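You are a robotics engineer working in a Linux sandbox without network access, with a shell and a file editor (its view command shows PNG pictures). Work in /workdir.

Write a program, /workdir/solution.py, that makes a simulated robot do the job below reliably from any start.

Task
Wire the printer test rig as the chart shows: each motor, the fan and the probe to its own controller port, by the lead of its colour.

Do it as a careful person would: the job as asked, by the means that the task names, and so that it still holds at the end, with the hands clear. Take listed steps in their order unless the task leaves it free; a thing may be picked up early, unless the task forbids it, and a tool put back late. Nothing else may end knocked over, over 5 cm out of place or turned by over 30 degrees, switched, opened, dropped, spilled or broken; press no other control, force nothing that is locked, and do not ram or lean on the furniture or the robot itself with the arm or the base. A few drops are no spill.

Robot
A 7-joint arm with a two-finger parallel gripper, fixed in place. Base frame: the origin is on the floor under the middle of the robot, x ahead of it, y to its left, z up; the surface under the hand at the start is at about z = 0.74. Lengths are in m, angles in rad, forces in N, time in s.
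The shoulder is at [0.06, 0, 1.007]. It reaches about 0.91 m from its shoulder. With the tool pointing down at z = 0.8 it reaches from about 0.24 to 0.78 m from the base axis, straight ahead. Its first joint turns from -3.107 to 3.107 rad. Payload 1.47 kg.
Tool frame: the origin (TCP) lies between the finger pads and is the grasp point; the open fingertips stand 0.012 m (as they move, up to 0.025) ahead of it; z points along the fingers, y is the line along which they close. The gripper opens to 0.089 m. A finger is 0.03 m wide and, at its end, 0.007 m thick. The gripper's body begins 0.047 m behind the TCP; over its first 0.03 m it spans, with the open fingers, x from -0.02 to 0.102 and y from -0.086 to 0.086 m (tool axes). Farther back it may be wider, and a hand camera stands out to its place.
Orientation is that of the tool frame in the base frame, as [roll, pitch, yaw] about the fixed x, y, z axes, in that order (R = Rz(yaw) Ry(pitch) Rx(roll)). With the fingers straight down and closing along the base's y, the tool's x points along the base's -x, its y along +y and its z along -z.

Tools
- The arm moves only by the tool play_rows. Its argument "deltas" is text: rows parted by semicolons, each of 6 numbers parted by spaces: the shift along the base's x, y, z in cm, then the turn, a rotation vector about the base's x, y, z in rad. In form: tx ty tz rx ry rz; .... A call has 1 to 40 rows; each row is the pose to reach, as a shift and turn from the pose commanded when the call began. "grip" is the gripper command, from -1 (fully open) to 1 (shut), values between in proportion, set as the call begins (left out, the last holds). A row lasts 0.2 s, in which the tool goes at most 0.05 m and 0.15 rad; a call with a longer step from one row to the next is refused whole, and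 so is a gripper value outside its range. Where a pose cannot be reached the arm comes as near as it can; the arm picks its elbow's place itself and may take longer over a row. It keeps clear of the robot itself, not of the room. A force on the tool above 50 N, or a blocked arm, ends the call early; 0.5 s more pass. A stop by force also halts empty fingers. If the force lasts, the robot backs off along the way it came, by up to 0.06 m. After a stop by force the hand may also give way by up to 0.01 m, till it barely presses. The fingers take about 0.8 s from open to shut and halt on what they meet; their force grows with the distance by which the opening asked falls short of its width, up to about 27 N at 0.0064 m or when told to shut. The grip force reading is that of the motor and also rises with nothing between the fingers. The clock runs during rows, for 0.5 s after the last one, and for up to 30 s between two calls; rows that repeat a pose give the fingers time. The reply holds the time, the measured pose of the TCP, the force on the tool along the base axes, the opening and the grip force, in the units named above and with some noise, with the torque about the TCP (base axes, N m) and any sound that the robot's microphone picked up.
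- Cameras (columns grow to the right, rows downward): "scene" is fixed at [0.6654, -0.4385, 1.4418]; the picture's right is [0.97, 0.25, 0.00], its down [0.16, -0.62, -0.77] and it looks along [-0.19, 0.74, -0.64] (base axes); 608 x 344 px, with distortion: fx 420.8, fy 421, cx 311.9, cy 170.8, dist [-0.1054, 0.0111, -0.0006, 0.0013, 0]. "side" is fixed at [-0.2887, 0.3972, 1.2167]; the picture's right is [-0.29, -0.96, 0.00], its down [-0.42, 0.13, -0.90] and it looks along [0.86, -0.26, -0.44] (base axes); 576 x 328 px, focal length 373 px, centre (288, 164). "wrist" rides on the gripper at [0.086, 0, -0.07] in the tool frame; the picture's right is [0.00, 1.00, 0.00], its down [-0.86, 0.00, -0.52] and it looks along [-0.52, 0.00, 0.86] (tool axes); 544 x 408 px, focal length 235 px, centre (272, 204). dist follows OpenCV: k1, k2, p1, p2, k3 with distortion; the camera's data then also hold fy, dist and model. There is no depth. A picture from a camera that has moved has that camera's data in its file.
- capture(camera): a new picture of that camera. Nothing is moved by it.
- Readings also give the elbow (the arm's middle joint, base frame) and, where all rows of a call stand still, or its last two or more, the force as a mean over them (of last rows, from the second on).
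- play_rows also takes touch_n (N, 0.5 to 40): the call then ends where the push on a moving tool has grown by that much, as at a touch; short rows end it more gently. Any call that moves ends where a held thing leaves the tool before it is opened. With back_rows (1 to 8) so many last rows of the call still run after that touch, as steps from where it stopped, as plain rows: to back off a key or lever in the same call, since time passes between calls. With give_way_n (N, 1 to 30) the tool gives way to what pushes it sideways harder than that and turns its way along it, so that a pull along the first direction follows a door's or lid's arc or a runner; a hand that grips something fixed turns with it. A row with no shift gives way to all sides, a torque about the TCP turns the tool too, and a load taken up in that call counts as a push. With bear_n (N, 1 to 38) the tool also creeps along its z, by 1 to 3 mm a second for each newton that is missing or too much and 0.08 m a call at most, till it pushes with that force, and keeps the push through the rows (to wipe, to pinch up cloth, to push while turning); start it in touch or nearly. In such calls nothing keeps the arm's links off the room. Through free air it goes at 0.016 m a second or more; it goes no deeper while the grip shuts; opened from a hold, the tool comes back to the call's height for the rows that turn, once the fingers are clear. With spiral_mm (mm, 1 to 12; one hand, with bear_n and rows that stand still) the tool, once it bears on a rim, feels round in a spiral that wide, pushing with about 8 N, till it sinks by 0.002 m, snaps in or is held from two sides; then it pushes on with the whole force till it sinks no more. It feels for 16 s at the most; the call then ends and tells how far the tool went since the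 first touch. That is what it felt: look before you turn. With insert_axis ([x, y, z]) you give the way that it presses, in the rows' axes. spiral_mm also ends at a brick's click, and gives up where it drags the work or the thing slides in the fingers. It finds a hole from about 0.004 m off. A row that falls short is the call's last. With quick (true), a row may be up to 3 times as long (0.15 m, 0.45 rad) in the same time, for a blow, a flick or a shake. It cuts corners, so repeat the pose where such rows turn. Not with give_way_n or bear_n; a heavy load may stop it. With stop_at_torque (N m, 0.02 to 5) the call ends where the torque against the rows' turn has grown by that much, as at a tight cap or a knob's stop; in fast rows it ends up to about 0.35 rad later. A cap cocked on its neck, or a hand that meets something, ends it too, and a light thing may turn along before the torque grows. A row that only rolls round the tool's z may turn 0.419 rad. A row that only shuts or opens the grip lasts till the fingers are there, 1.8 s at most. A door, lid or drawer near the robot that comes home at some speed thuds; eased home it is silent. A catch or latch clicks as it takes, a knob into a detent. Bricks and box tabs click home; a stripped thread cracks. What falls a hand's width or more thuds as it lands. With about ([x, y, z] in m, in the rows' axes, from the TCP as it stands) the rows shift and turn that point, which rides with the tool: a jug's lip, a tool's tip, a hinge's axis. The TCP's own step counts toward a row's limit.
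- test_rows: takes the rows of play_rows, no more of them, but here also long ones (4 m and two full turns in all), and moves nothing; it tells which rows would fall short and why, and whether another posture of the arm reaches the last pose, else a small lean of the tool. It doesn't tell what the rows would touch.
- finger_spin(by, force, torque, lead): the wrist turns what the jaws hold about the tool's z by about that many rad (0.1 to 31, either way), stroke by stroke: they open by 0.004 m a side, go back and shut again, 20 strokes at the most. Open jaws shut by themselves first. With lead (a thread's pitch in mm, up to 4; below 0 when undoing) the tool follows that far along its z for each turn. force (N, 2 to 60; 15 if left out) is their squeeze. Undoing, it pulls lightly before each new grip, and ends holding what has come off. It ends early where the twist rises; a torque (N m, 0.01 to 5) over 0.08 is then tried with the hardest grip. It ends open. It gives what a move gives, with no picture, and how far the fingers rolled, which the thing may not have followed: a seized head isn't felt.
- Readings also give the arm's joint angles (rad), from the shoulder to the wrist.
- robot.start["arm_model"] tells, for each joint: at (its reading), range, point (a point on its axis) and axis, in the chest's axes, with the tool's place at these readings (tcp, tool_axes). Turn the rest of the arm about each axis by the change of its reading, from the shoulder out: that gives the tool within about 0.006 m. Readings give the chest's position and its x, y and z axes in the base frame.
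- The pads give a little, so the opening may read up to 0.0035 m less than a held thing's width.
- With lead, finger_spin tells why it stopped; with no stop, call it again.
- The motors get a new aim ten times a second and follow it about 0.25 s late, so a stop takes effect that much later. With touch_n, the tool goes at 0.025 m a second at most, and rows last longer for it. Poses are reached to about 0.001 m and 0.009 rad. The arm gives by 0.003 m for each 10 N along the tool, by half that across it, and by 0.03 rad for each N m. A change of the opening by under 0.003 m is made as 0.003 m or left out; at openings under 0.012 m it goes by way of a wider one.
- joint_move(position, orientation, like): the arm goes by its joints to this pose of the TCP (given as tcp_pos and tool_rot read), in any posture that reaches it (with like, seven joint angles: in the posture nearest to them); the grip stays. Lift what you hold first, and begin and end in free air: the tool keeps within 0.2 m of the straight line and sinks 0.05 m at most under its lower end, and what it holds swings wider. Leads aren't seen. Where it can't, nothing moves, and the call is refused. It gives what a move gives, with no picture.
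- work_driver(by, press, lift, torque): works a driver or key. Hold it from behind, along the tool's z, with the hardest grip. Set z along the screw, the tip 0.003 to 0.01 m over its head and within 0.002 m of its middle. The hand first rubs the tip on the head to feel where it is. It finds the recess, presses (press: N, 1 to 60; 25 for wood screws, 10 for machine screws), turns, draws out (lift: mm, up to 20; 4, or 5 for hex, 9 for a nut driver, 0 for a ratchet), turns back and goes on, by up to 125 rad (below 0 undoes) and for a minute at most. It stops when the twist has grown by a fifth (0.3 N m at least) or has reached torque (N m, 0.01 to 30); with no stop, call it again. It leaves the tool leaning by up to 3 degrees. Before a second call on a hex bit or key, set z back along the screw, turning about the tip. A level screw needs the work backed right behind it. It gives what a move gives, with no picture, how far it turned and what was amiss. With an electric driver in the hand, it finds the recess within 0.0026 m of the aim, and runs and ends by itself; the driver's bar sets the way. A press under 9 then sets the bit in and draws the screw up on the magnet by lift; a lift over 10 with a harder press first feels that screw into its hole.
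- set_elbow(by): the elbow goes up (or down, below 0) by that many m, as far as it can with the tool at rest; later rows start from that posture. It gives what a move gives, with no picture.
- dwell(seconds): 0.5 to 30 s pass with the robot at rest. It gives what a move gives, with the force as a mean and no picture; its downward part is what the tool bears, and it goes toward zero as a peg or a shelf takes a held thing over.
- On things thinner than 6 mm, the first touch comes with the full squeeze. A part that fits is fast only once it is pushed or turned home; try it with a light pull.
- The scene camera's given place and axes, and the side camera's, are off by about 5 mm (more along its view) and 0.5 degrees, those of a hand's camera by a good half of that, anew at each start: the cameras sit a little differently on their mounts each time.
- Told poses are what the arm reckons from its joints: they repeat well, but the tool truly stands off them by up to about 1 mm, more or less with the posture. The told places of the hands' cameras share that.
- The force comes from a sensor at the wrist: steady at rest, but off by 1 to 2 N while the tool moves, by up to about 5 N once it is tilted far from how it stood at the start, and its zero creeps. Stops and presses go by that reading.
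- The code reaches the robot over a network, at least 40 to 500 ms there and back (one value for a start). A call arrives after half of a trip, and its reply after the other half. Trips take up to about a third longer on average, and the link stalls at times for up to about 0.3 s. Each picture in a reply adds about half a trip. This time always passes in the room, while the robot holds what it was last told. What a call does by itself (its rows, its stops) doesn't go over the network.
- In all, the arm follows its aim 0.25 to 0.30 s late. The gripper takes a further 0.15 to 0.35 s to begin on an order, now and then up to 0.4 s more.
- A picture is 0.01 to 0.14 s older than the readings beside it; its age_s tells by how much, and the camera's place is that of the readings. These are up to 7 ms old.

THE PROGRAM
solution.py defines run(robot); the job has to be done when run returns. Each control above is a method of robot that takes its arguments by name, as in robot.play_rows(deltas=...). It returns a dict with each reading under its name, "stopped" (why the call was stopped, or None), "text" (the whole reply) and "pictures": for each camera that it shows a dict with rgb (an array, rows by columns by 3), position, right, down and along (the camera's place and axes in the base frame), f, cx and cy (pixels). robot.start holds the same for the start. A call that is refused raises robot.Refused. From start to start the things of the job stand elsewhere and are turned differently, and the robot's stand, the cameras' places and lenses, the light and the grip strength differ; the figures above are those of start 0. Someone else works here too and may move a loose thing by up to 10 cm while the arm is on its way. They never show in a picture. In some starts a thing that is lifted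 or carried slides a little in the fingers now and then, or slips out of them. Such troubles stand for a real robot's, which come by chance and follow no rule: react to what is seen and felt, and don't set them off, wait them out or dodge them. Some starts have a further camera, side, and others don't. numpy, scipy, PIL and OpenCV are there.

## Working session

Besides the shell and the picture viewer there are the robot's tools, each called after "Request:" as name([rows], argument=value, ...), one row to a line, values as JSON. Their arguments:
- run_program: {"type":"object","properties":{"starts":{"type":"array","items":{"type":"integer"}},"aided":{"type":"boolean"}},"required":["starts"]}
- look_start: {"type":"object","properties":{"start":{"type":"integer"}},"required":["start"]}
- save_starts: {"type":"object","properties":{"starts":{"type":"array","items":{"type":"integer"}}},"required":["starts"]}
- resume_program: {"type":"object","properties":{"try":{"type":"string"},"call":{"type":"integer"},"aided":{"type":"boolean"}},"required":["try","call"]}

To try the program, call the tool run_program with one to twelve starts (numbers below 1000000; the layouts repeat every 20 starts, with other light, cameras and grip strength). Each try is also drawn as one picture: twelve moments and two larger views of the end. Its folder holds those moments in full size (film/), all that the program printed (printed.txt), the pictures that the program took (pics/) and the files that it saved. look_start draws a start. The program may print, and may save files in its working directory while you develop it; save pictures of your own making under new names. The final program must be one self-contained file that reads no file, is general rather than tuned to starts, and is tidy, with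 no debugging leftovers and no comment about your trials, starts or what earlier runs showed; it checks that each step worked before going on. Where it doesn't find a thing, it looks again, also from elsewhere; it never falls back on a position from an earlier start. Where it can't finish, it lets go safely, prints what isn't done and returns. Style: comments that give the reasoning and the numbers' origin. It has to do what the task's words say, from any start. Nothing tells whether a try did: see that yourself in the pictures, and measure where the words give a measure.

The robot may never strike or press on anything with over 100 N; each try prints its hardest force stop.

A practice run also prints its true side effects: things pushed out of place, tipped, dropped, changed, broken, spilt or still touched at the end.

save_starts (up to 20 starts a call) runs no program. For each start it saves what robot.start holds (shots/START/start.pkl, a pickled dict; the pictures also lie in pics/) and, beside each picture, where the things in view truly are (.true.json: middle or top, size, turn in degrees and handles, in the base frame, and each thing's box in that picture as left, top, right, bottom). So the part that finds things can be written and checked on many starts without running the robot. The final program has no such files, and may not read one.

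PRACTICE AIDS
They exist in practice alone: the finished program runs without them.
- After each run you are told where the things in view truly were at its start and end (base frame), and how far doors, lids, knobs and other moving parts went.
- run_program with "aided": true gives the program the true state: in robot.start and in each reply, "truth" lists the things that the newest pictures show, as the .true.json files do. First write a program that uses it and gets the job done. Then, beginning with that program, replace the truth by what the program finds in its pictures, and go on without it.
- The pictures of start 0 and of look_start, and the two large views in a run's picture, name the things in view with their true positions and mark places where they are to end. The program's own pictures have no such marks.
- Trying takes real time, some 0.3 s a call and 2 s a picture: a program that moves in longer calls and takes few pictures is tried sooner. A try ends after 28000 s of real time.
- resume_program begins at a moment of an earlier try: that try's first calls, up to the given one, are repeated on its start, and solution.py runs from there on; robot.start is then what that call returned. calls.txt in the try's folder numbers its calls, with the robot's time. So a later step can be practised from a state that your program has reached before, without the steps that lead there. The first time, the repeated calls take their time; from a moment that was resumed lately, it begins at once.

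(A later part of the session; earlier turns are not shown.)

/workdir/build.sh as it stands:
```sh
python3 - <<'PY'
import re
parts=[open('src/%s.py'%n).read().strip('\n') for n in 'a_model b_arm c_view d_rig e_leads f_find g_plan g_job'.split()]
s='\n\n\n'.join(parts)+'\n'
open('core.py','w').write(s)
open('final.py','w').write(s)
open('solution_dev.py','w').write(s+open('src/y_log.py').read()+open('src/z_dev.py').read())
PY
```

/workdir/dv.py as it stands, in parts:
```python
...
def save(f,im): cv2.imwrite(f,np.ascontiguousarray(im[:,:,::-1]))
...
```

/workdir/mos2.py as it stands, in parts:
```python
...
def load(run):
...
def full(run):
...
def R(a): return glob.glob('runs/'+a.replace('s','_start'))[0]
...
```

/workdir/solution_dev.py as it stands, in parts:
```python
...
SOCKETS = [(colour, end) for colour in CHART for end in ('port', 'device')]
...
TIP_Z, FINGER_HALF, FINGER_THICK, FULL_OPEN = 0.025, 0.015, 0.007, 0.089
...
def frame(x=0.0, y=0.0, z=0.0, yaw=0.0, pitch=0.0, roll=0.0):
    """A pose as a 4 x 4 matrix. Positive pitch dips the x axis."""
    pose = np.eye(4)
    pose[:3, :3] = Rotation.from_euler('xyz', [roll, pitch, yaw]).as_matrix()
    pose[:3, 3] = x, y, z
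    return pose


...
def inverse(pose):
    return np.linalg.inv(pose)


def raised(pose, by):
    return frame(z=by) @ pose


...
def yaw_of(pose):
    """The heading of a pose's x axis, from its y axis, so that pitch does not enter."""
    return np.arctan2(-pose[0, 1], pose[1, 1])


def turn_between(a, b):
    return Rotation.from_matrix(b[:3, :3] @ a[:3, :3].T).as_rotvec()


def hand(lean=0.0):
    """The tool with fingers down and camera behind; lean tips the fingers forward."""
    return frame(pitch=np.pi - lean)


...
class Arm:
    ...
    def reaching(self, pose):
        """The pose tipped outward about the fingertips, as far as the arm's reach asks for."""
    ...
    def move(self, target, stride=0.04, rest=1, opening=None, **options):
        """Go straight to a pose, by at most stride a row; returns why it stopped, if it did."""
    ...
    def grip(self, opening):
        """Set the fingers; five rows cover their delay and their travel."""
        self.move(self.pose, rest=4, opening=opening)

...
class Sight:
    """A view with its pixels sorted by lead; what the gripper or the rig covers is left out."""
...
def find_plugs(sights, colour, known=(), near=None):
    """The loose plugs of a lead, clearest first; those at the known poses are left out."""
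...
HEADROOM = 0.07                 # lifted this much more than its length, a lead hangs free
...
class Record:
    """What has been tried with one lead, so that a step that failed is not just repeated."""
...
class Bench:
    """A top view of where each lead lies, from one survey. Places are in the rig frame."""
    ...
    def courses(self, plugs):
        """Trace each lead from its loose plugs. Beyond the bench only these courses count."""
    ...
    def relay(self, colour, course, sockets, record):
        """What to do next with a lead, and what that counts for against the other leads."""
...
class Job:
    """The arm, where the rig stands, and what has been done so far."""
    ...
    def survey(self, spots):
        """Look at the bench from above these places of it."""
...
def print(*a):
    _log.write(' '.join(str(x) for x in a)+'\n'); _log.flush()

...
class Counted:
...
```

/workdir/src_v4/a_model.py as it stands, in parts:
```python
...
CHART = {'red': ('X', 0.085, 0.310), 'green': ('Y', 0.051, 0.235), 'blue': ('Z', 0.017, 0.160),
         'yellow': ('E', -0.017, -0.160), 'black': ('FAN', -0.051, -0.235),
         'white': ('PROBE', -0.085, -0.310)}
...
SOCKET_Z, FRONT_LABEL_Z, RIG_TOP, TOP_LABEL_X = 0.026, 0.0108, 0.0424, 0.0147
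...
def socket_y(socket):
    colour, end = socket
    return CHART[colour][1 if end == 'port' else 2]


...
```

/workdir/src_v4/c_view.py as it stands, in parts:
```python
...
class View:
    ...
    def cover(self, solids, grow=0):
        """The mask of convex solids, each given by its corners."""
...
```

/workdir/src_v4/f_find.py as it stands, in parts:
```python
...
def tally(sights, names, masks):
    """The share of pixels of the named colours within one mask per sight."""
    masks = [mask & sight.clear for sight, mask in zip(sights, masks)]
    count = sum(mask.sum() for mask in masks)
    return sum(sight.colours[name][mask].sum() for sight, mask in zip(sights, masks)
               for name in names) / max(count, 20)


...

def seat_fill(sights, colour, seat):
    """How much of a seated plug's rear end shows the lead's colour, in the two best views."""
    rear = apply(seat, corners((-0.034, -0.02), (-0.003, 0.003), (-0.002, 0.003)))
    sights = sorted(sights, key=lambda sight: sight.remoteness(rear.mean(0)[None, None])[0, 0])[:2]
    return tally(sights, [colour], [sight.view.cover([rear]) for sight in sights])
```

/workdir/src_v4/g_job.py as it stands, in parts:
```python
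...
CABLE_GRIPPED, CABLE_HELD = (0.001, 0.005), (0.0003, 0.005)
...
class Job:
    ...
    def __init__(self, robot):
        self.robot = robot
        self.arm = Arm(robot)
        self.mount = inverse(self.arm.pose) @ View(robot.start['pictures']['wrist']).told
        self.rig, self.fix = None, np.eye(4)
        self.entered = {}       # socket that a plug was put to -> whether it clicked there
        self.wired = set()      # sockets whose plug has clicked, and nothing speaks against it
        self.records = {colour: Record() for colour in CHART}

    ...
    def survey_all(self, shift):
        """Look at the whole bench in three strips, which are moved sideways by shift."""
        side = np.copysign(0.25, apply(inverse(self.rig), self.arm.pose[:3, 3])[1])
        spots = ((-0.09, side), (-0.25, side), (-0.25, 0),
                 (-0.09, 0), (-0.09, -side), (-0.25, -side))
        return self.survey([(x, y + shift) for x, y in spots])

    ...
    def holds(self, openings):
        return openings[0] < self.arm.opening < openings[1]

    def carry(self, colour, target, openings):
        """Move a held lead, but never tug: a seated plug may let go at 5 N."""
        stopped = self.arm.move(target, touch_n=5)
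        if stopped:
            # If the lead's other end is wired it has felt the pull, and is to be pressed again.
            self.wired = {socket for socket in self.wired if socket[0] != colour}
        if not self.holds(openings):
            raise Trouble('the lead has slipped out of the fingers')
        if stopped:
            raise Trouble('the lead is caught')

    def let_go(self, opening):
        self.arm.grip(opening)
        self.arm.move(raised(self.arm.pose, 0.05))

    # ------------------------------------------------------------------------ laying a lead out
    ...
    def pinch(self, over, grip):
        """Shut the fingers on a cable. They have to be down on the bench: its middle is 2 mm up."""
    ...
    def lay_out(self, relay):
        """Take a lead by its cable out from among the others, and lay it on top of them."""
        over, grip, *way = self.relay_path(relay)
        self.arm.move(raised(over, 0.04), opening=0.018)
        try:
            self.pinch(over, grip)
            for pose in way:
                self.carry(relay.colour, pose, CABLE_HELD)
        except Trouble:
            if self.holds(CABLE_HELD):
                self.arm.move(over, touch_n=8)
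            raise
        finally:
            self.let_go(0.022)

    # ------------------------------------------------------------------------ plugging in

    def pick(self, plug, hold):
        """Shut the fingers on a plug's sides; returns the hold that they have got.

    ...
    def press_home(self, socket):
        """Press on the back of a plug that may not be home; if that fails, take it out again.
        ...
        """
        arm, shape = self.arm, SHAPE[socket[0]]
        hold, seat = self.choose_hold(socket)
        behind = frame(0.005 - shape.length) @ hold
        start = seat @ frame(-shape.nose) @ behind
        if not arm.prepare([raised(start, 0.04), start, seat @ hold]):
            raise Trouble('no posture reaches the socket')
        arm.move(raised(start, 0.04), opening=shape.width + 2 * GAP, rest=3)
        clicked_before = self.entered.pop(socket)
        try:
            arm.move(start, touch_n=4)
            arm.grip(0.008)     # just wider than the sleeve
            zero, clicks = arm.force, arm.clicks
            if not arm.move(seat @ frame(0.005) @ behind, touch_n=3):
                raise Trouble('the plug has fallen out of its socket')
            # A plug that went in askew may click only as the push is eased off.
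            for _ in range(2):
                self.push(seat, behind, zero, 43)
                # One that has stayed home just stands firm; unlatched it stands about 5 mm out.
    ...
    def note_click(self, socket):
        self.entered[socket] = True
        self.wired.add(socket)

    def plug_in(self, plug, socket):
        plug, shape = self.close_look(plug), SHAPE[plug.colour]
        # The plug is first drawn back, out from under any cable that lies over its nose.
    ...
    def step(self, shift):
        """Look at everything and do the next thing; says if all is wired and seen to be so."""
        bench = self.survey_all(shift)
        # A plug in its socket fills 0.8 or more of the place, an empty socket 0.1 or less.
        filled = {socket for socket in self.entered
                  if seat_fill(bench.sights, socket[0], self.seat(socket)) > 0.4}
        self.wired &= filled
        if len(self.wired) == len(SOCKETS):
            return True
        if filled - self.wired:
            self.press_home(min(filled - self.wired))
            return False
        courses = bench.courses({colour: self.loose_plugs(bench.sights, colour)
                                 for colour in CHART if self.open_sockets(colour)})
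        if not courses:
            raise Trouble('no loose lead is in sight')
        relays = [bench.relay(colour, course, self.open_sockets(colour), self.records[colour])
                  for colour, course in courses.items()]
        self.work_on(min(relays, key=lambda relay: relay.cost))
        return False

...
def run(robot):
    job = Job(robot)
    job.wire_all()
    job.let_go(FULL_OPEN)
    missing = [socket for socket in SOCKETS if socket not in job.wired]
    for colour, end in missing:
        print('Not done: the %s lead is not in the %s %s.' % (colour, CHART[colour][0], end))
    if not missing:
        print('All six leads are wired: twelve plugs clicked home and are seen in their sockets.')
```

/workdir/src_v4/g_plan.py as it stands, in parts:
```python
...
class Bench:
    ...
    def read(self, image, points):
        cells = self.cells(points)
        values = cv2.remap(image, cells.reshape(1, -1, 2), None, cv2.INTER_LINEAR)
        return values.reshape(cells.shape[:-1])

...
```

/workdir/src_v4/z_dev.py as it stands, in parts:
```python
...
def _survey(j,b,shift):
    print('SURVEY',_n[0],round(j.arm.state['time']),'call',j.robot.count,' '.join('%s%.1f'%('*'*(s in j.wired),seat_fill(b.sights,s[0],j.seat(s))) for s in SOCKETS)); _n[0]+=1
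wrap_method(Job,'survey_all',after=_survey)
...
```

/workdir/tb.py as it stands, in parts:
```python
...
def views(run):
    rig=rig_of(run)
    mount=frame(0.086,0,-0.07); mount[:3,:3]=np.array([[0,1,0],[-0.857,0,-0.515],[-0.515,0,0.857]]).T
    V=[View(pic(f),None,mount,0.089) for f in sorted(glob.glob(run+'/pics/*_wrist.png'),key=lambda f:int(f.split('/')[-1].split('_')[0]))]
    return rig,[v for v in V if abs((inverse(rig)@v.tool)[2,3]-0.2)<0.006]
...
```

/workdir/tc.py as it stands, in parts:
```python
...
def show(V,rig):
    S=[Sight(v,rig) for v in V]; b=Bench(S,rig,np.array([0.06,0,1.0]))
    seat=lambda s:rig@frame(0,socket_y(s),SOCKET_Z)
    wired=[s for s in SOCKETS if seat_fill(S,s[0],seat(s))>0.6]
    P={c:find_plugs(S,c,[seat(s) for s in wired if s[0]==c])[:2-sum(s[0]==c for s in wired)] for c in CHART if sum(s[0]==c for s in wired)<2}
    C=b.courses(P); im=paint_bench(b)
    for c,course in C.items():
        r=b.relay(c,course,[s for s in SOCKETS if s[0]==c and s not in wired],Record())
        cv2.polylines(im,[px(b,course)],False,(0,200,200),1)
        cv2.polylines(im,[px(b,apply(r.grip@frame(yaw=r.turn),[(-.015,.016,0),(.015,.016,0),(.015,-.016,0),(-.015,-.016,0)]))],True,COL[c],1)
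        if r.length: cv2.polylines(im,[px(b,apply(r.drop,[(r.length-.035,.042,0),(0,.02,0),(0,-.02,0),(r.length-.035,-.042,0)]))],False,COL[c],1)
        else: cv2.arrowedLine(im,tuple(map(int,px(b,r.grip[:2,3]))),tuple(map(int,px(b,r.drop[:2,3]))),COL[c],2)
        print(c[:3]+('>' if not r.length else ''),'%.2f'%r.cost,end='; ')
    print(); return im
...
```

View /workdir/v/a.png

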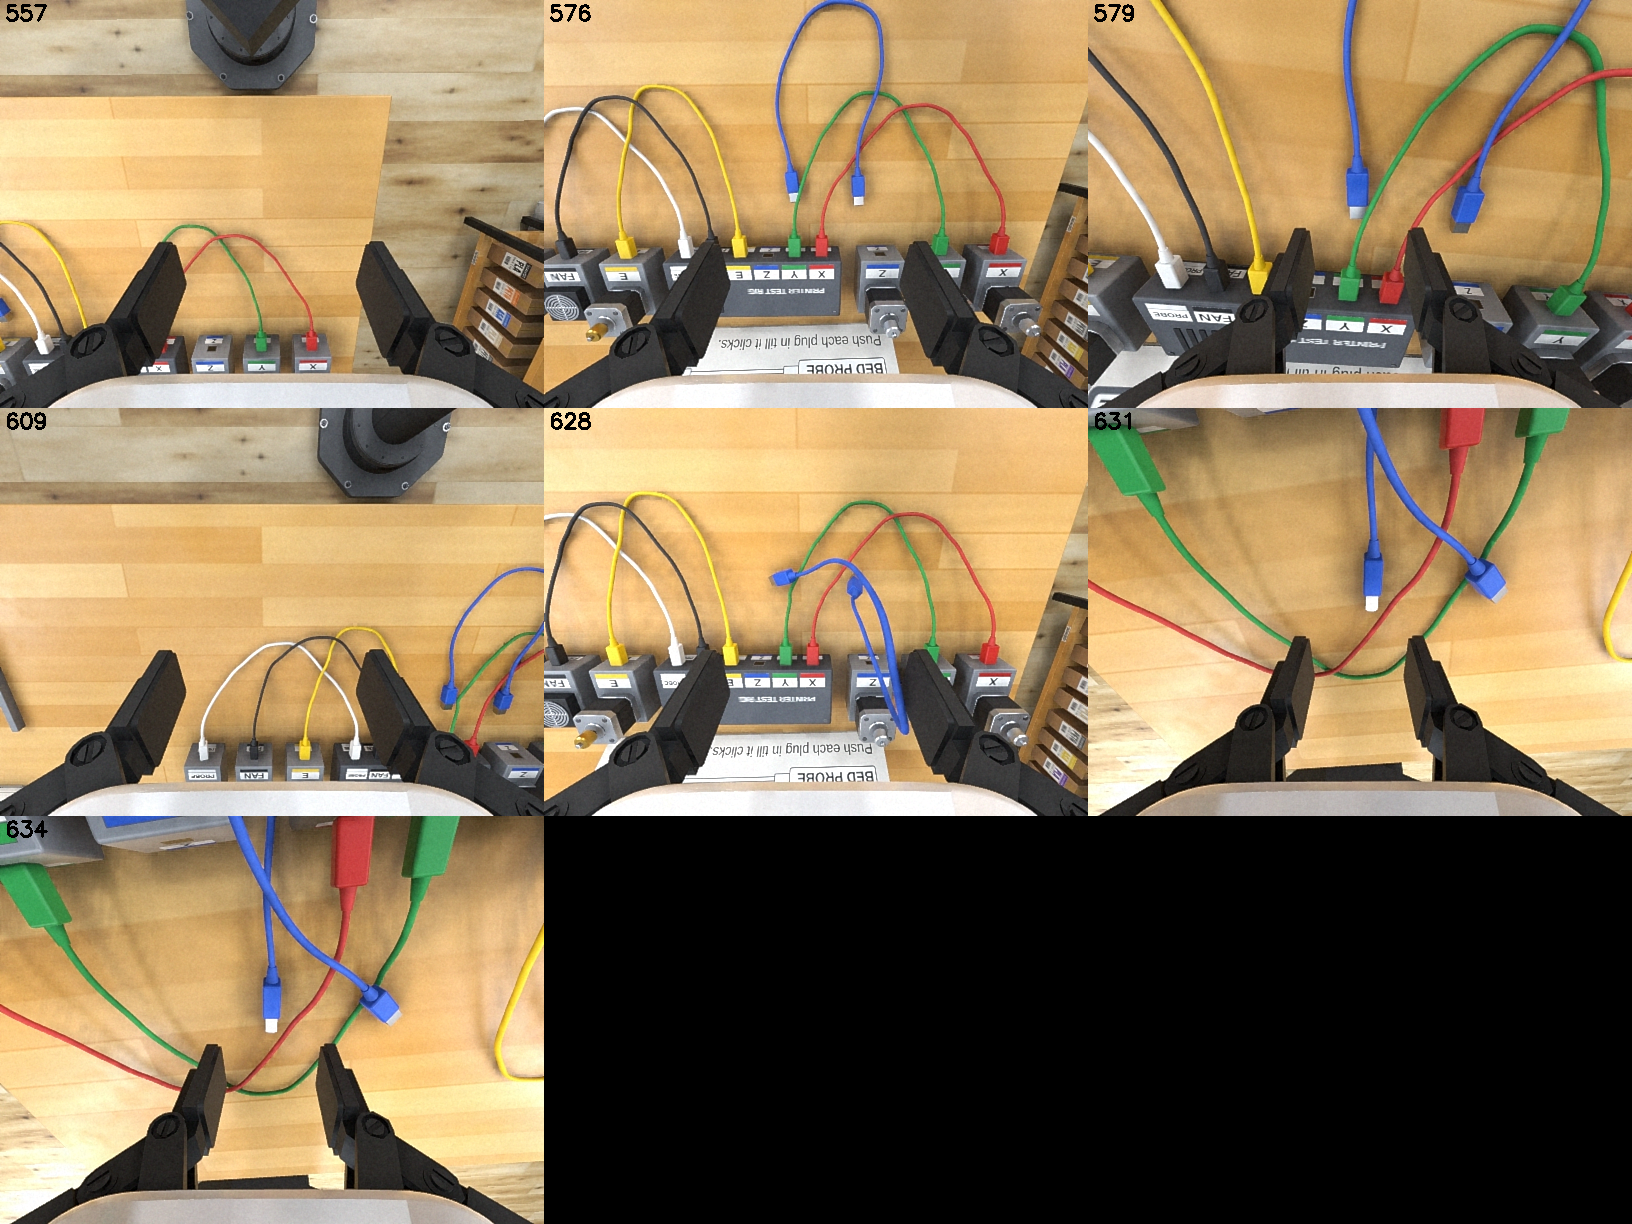

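```bash
cd /workdir && python3 - <<'EOF'
from mos2 import *
run=R('019s110'); rig,S=full(run); cal=pickle.load(open(run+'/cal.pkl','rb'))
rec=Record()
for k in (5,6):
    Si=[Sight(v,rig) for v in S[k]]; b=Bench(Si,rig,np.array([0.06,0,1.0]))
    C=b.courses({'blue':find_plugs(Si,'blue')[:2]})
    r=b.relay('blue',C['blue'],[s for s in SOCKETS if s[0]=='blue'],rec); rec.poor_drops.append(r.drop[:2,3])
    print(r.grip[:2,3],np.degrees(yaw_of(r.grip)),r.drop[:2,3],np.degrees(yaw_of(r.drop)),np.degrees(r.turn),r.length)
open('src/z_exp.py','w').write('''
CAL=%r
DROP=np.array(%r); TURN=%r; LENGTH=%r
def run(robot):
    robot.start['pictures']=robot.capture(camera='wrist')['pictures']
    j=Job(Counted(robot)); j.rig,j.fix,j.mount=[np.array(x) for x in CAL]; arm=j.arm
    def show(w):
        robot.capture(camera='wrist'); robot.capture(camera='scene')
        print(w,(inverse(j.rig)@arm.pose)[:3,3],round(np.degrees(yaw_of(inverse(j.rig)@arm.pose))),arm.opening,arm.force)
    show('start')
    drop=j.rig@DROP; length=LENGTH
    spots=[drop @ frame(length, 0, length+HEADROOM)]+[drop @ frame(length * (1 - np.sin(angle)), 0, 0.01 + length * np.cos(angle)) for angle in (0.3, 0.8, 1.2, np.pi / 2)]
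    paths = [[arm.reaching(spot @ frame(z=TIP_Z, yaw=TURN + flip) @ hand()) for spot in spots] for flip in (0, np.pi)]
    path=min(paths,key=lambda p:np.linalg.norm(turn_between(arm.pose,p[0])))
    for p in path:
        print(arm.move(p,touch_n=5)); show('way')
    arm.grip(0.022); show('open')
    arm.move(raised(arm.pose,0.05)); show('up')
    j.survey([(-0.09,0.089)]); show('survey')
'''%([x.tolist() for x in cal],r.drop.tolist(),float(r.turn),float(r.length)))
EOF
cat solution_dev.py src/z_exp.py > solution.py
```

```text
[-0.2423 -0.2093] 8.160104903831062 [-0.265  0.11 ] -8.594366926962346 -81.16925813027773 0.223
[-0.2761  0.1116] -5.651642974582298 [-0.29  0.15] -17.1887338539247 89.4805748183155 0.223
```

Request:
resume_program(try="019_start110", call=565)

```text
start 110: the program ran to its end; ended at 1083 s after 29 calls; force stops 0; side effects: rig blue lead is still touched; picture: runs/020_start110/film.png
truly, at the start (base frame, m): red lead middle [0.292, 0.466, 0.743]; red plug middle [0.403, 0.523, 0.746], turned -74.0 degrees; red plug middle [0.416, 0.477, 0.746], turned -74.0 degrees; green lead middle [0.35, 0.369, 0.743]; green plug middle [0.454, 0.44, 0.746], turned -67.0 degrees; green plug middle [0.473, 0.395, 0.746], turned -67.0 degrees; blue lead middle [0.637, 0.077, 0.744]; blue plug middle [0.68, 0.188, 0.746], turned -26.0 degrees; blue plug middle [0.723, 0.167, 0.746], turned -26.0 degrees; yellow lead middle [0.537, 0.158, 0.743]; yellow plug middle [0.568, 0.28, 0.746], turned -24.0 degrees; yellow plug middle [0.611, 0.257, 0.746], turned -26.0 degrees; black lead middle [0.573, 0.015, 0.743]; black plug middle [0.677, 0.082, 0.746], turned -68.0 degrees; black plug middle [0.695, 0.037, 0.746], turned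 -69.0 degrees; white lead middle [0.521, 0.081, 0.744]
truly, at the end (base frame, m): red lead middle [0.387, 0.396, 0.753]; red plug middle [0.385, 0.553, 0.766], turned -43.0 degrees; red plug middle [0.543, 0.395, 0.766], turned -46.0 degrees; green lead middle [0.421, 0.354, 0.751]; green plug middle [0.438, 0.501, 0.766], turned -44.0 degrees; green plug middle [0.567, 0.371, 0.766], turned -47.0 degrees; blue lead middle [0.454, 0.366, 0.855]; blue plug middle [0.446, 0.365, 0.759], turned -94.0 degrees; blue plug middle [0.492, 0.298, 0.753], turned -125.0 degrees; yellow lead middle [0.582, 0.188, 0.752]; yellow plug middle [0.616, 0.322, 0.766], turned -44.0 degrees; yellow plug middle [0.717, 0.221, 0.766], turned -45.0 degrees; black lead middle [0.625, 0.151, 0.753]; black plug middle [0.638, 0.297, 0.767], turned -45.0 degrees; black plug middle [0.768, 0.167, 0.766], turned -45.0 degrees; white lead middle [0.666, 0.118, 0.752]
```

```bash
cd /workdir; cp final_v4.py solution.py; cat runs/020_start110/log.txt; python3 - <<'EOF'
from mos2 import *
fs=sorted(glob.glob('runs/020_start110/pics/*.png'),key=lambda f:int(f.split('/')[-1].split('_')[0]))
print([f.split('/')[-1] for f in fs])
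sc=[f for f in fs if 'scene' in f][-9:]
wr=[fs[fs.index(f)-1] for f in sc]
ims=[]
for k in (1,5,6,7,8):
    a=cv2.imread(sc[k])[:,:,::-1][0:300,170:430]; b=cv2.imread(wr[k])[:,:,::-1][60:408,120:424]
    ims.append(np.vstack([cv2.resize(a,(304,351)),b]))
save('v/a.png',np.hstack(ims))
EOF
```

```text
start [-0.24   0.106  0.318] 90 0.0036 [-0.6  0.6 -0.4]
None
way [-0.077  0.084  0.317] 72 0.0036 [-0.9  0.8  0. ]
None
way [-0.14   0.104  0.249] 72 0.0036 [-0.5  0.8  0. ]
None
way [-0.23   0.131  0.19 ] 72 0.0036 [-0.7  0.5  0.4]
None
way [-0.275  0.146  0.116] 73 0.0036 [-0.8  0.8  0.5]
None
way [-0.29   0.15   0.035] 72 0.0036 [-1.1  0.7  0.3]
open [-0.29   0.15   0.035] 72 0.0216 [-0.8  0.7  0.1]
up [-0.29   0.15   0.085] 72 0.0216 [-0.5  0.5  0.1]
survey [-0.09   0.089  0.2  ] 0 0.0889 [-0.7  0.5  0. ]
['619_wrist.png', '620_wrist.png', '621_scene.png', '623_wrist.png', '624_scene.png', '626_wrist.png', '627_scene.png', '629_wrist.png', '630_scene.png', '632_wrist.png', '633_scene.png', '635_wrist.png', '636_scene.png', '638_wrist.png', '639_scene.png', '641_wrist.png', '642_scene.png', '645_wrist.png', '646_wrist.png', '647_scene.png']
```

View /workdir/v/a.png

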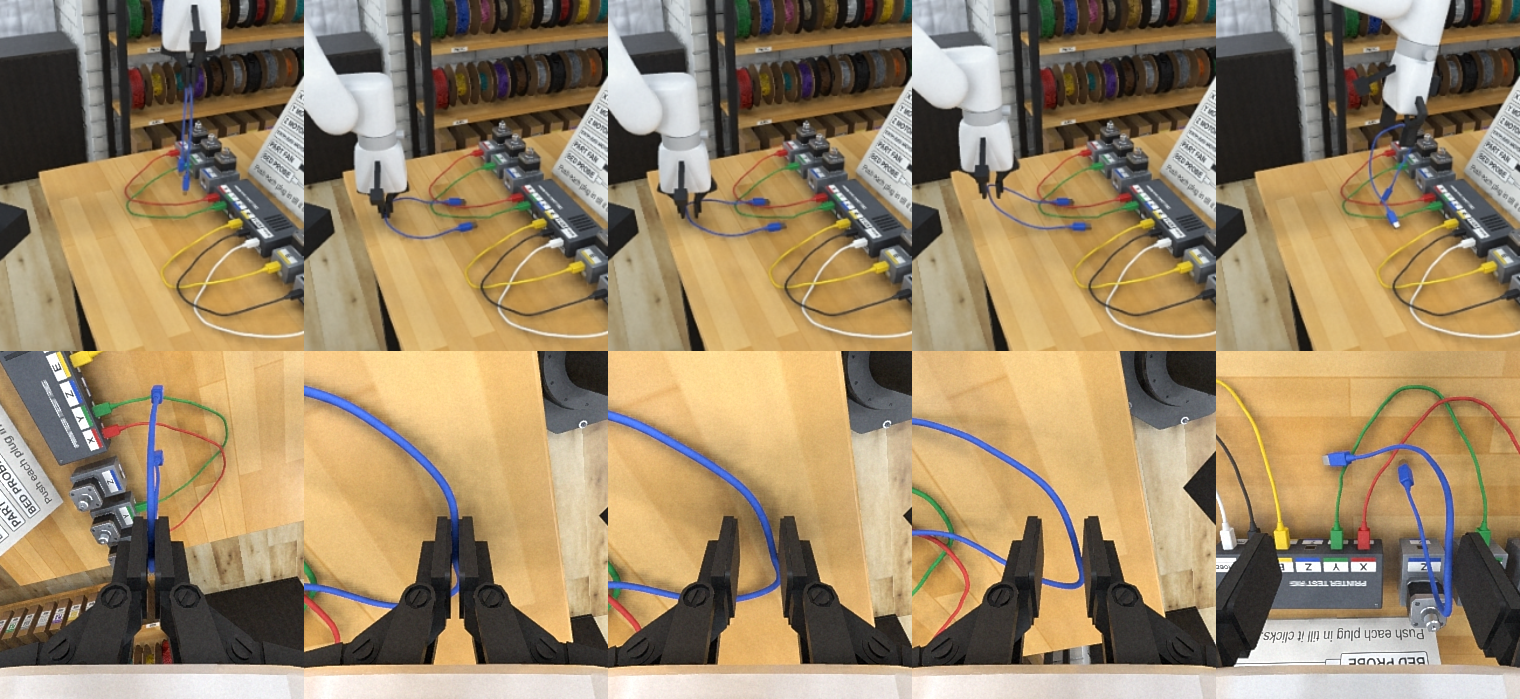

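```bash
cd /workdir && python3 - <<'EOF'
def sub(p, pairs):
    s=open(p).read()
    for a,b in pairs:
        assert s.count(a)==1,(p,a,s.count(a))
        s=s.replace(a,b)
    open(p,'w').write(s)
sub('src/f_find.py',[
('''def seat_fill(sights, colour, seat):
    """How much of a seated plug's rear end shows the lead's colour, in the two best views."""''',
'''def seat_fill(sights, colours, seat):
    """How much of a seated plug's rear end shows these leads' colours, in the two best views."""'''),
("return tally(sights, [colour], [sight.view.cover([rear]) for sight in sights])","return tally(sights, colours, [sight.view.cover([rear]) for sight in sights])")])
sub('src/g_job.py',[
("""        self.wired = set()      # sockets whose plug has clicked, and nothing speaks against it
""","""        self.wired = set()      # sockets that have their plug in them now
        self.doubted = set()    # those of them whose plug may not be quite home
"""),
("""            self.wired = {socket for socket in self.wired if socket[0] != colour}
""","""            self.doubted |= {socket for socket in self.wired if socket[0] == colour}
"""),
("""    def let_go(self, opening):
        self.arm.grip(opening)
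        self.arm.move(raised(self.arm.pose, 0.05))
""","""    def let_go(self, opening, rise=0.05):
        self.arm.grip(opening)
        self.arm.move(raised(self.arm.pose, rise))
"""),
("""        self.arm.move(raised(over, 0.04), opening=0.018)
        try:
            self.pinch(over, grip)
            for pose in way:
                self.carry(relay.colour, pose, CABLE_HELD)
        except Trouble:
            if self.holds(CABLE_HELD):
                self.arm.move(over, touch_n=8)
            raise
        finally:
            self.let_go(0.022)
""","""        self.arm.move(raised(over, 0.04), opening=0.018)
        release = 0.022
        try:
            self.pinch(over, grip)
            for pose in way:
                self.carry(relay.colour, pose, CABLE_HELD)
            if relay.length:
                release = 0.06      # a laid lead springs back some 0.02 m, and there is room
        except Trouble:
            if self.holds(CABLE_HELD):
                self.arm.move(over, touch_n=8)
            raise
        finally:
            # A cable that leans on a pad clings to it, till the hand has risen well above it.
            self.let_go(release, rise=0.15)
"""),
("""        clicked_before = self.entered.pop(socket)
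""","""        clicked_before = self.entered.pop(socket)
        self.wired.discard(socket)
"""),
("""        self.wired.add(socket)

    def plug_in""","""        self.wired.add(socket)
        self.doubted.discard(socket)

    def plug_in"""),
("""        bench = self.survey_all(shift)
        # A plug in its socket fills 0.8 or more of the place, an empty socket 0.1 or less.
        filled = {socket for socket in self.entered
                  if seat_fill(bench.sights, socket[0], self.seat(socket)) > 0.4}
        self.wired &= filled
        if len(self.wired) == len(SOCKETS):
            return True
        if filled - self.wired:
            self.press_home(min(filled - self.wired))
            return False
""","""        bench = self.survey_all(shift)
        # A plug in its socket fills 0.8 or more of the place, an empty socket 0.1 or less.
        seen = {socket for socket in self.entered
                if seat_fill(bench.sights, [socket[0]], self.seat(socket)) > 0.4}
        # One that lies hidden under another lead is taken to be there still.
        hidden = {socket for socket in self.wired - seen
                  if seat_fill(bench.sights, CHART, self.seat(socket)) > 0.5}
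        self.doubted |= seen - self.wired
        self.wired = seen | hidden
        if self.doubted & seen:
            self.press_home(min(self.doubted & seen))
            return False
        if len(self.wired) == len(SOCKETS):
            return True
"""),
("""    missing = [socket for socket in SOCKETS if socket not in job.wired]
""","""    missing = [socket for socket in SOCKETS if socket not in job.wired - job.doubted]
"""),
("is not in the %s %s.","is not home in the %s %s."),
])
for p in ('src/z_dev.py','tc.py'):
    s=open(p).read().replace("seat_fill(b.sights,s[0],","seat_fill(b.sights,[s[0]],").replace("seat_fill(S,s[0],","seat_fill(S,[s[0]],"); open(p,'w').write(s)
EOF
sh build.sh; python3 - <<'EOF'
from mos2 import *
run=R('019s110'); rig,S=full(run)
for k in (0,3,7,8,9,20,39):
    Si=[Sight(v,rig) for v in S[k]]
    seat=lambda s:rig@frame(0,socket_y(s),SOCKET_Z)
    print(k,' '.join('%.1f/%.1f'%(seat_fill(Si,[s[0]],seat(s)),seat_fill(Si,CHART,seat(s))) for s in SOCKETS))
for a in ('014s51','014s53','014s57','014s58','014s45','014s56'):
    rig,S=full(R(a))
    for k in (0,3):
        Si=[Sight(v,rig) for v in S[k]]
        print(a,k,' '.join('%.1f/%.1f'%(seat_fill(Si,[s[0]],seat(s)),seat_fill(Si,CHART,seat(s))) for s in SOCKETS))
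EOF
```

```text
0 0.0/0.0 0.0/0.0 0.0/0.0 0.0/0.1 0.0/0.0 0.0/0.1 0.0/0.0 0.0/0.0 0.0/0.0 0.0/0.0 0.0/0.0 0.0/0.0
3 0.9/0.9 0.9/0.9 0.9/0.9 0.9/0.9 0.0/0.0 0.0/0.0 0.0/0.0 0.0/0.0 0.0/0.0 0.0/0.0 0.9/0.9 1.0/1.0
7 0.9/0.9 0.8/0.8 0.4/0.8 0.9/0.9 0.5/0.5 0.0/0.0 1.0/1.0 1.0/1.0 0.9/0.9 0.9/0.9 0.9/0.9 0.9/0.9
8 0.9/1.0 0.9/0.9 0.4/0.8 0.9/0.9 0.0/0.1 0.0/0.0 1.0/1.0 1.0/1.0 0.9/0.9 0.9/0.9 0.9/0.9 0.9/0.9
9 0.8/1.0 0.9/0.9 0.4/0.8 0.9/0.9 0.0/0.1 0.0/0.0 1.0/1.0 1.0/1.0 0.8/0.8 0.9/0.9 0.9/0.9 0.9/0.9
20 0.9/1.0 0.9/0.9 0.3/0.8 0.9/0.9 0.0/0.1 0.0/0.0 1.0/1.0 1.0/1.0 0.8/0.8 0.9/0.9 0.9/0.9 0.9/1.0
39 0.9/0.9 0.8/0.8 0.4/0.8 0.9/0.9 0.3/0.4 0.0/0.0 1.0/1.0 1.0/1.0 0.9/0.9 0.9/0.9 0.9/0.9 0.9/0.9
014s51 0 0.0/0.0 0.0/0.0 0.0/0.0 0.0/0.2 0.0/0.0 0.0/0.0 0.0/0.0 0.0/0.0 0.0/0.0 0.0/0.0 0.0/0.0 0.0/0.0
014s51 3 0.9/0.9 0.9/0.9 0.0/0.0 0.0/0.0 0.0/0.0 0.0/0.0 0.0/0.0 0.0/0.0 0.0/0.0 0.0/0.0 0.9/0.9 0.9/1.0
014s53 0 0.0/0.0 0.0/0.0 0.0/0.0 0.0/0.0 0.0/0.0 0.0/0.0 0.0/0.0 0.0/0.0 0.0/0.0 0.2/0.2 0.0/0.0 0.0/0.0
014s53 3 0.9/0.9 0.9/0.9 1.0/1.0 0.9/0.9 0.0/0.0 0.0/0.0 0.0/0.0 0.0/0.0 0.9/0.9 0.9/0.9 0.0/0.0 0.0/0.0
014s57 0 0.0/0.0 0.0/0.0 0.0/0.0 0.0/0.0 0.0/0.0 0.0/0.0 0.0/0.0 0.0/0.0 0.0/0.0 0.1/0.5 0.2/0.3 0.0/0.0
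014s57 3 0.9/0.9 0.9/0.9 0.9/0.9 0.9/0.9 0.0/0.0 0.0/0.0 0.0/0.0 0.0/0.0 0.9/0.9 0.9/1.0 0.2/0.4 0.0/0.0
014s58 0 0.0/0.0 0.0/0.0 0.0/0.0 0.0/0.0 0.0/0.0 0.0/0.0 0.0/0.0 0.0/0.1 0.0/0.0 0.0/0.0 0.0/0.0 0.0/0.0
014s58 3 0.0/0.0 0.0/0.0 0.0/0.0 0.0/0.0 0.9/0.9 0.9/0.9 0.0/0.0 0.0/0.0 0.0/0.0 0.0/0.0 1.0/1.0 1.0/1.0
014s45 0 0.0/0.0 0.0/0.0 0.0/0.0 0.0/0.0 0.0/0.0 0.0/0.0 0.0/0.0 0.0/0.0 0.0/0.0 0.0/0.0 0.0/0.0 0.0/0.0
014s45 3 0.0/0.0 0.0/0.0 0.0/0.0 0.0/0.0 0.9/0.9 0.9/0.9 0.0/0.0 0.0/0.0 0.9/0.9 0.8/0.8 1.0/1.0 1.0/1.0
014s56 0 0.0/0.1 0.0/0.0 0.0/0.0 0.0/0.0 0.1/0.3 0.0/0.0 0.0/0.4 0.0/0.0 0.0/0.0 0.0/0.0 0.0/0.0 0.0/0.0
014s56 3 0.9/0.9 0.9/0.9 0.0/0.0 0.0/0.0 0.1/0.2 0.0/0.0 0.0/0.4 0.0/0.0 0.9/0.9 0.9/0.9 1.0/1.0 1.0/1.0
```

```bash
cd /workdir && sed -i 's/self.seat(socket)) > 0.5}/self.seat(socket)) > 0.6}/' src/g_job.py && sh build.sh && cp solution_dev.py solution.py && cat > lg.py <<'EOF'
import sys,re
for run in sys.argv[1:]:
    out=[]
    for l in open(run+'/log.txt'):
        l=l.strip(); w=l.split()
        if l.startswith('SURVEY'): out.append(' | '+w[1]); t=w[2]
        elif l.startswith('LAY'): out.append(' '+w[1][:3]+('~' if w[2]=='end' else '>' if w[2]=='drag' else ''))
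        elif l.startswith('WIRE'): out.append(' '+w[1][0])
        elif l.startswith('Looking'): out.append(' !'+' '.join(w[2:]).replace('the ','')[:32])
        elif l.startswith('STOP'): out.append(' STOP')
        elif l.startswith('PRESS'): out.append(' PRESS')
        elif l.startswith('heard') and 'snap' not in l: out.append(' H('+' '.join(w[2:])[:25]+')')
        elif l.startswith(('DONE','Not','Traceback','solution.')) or 'Error' in l or 'Refused' in l: out.append(' '+l[:60])
    print(run[-8:],''.join(out),t)
EOF
grep -n "> 0.6}" solution.py
```

```text
1412:                  if seat_fill(bench.sights, CHART, self.seat(socket)) > 0.6}
```

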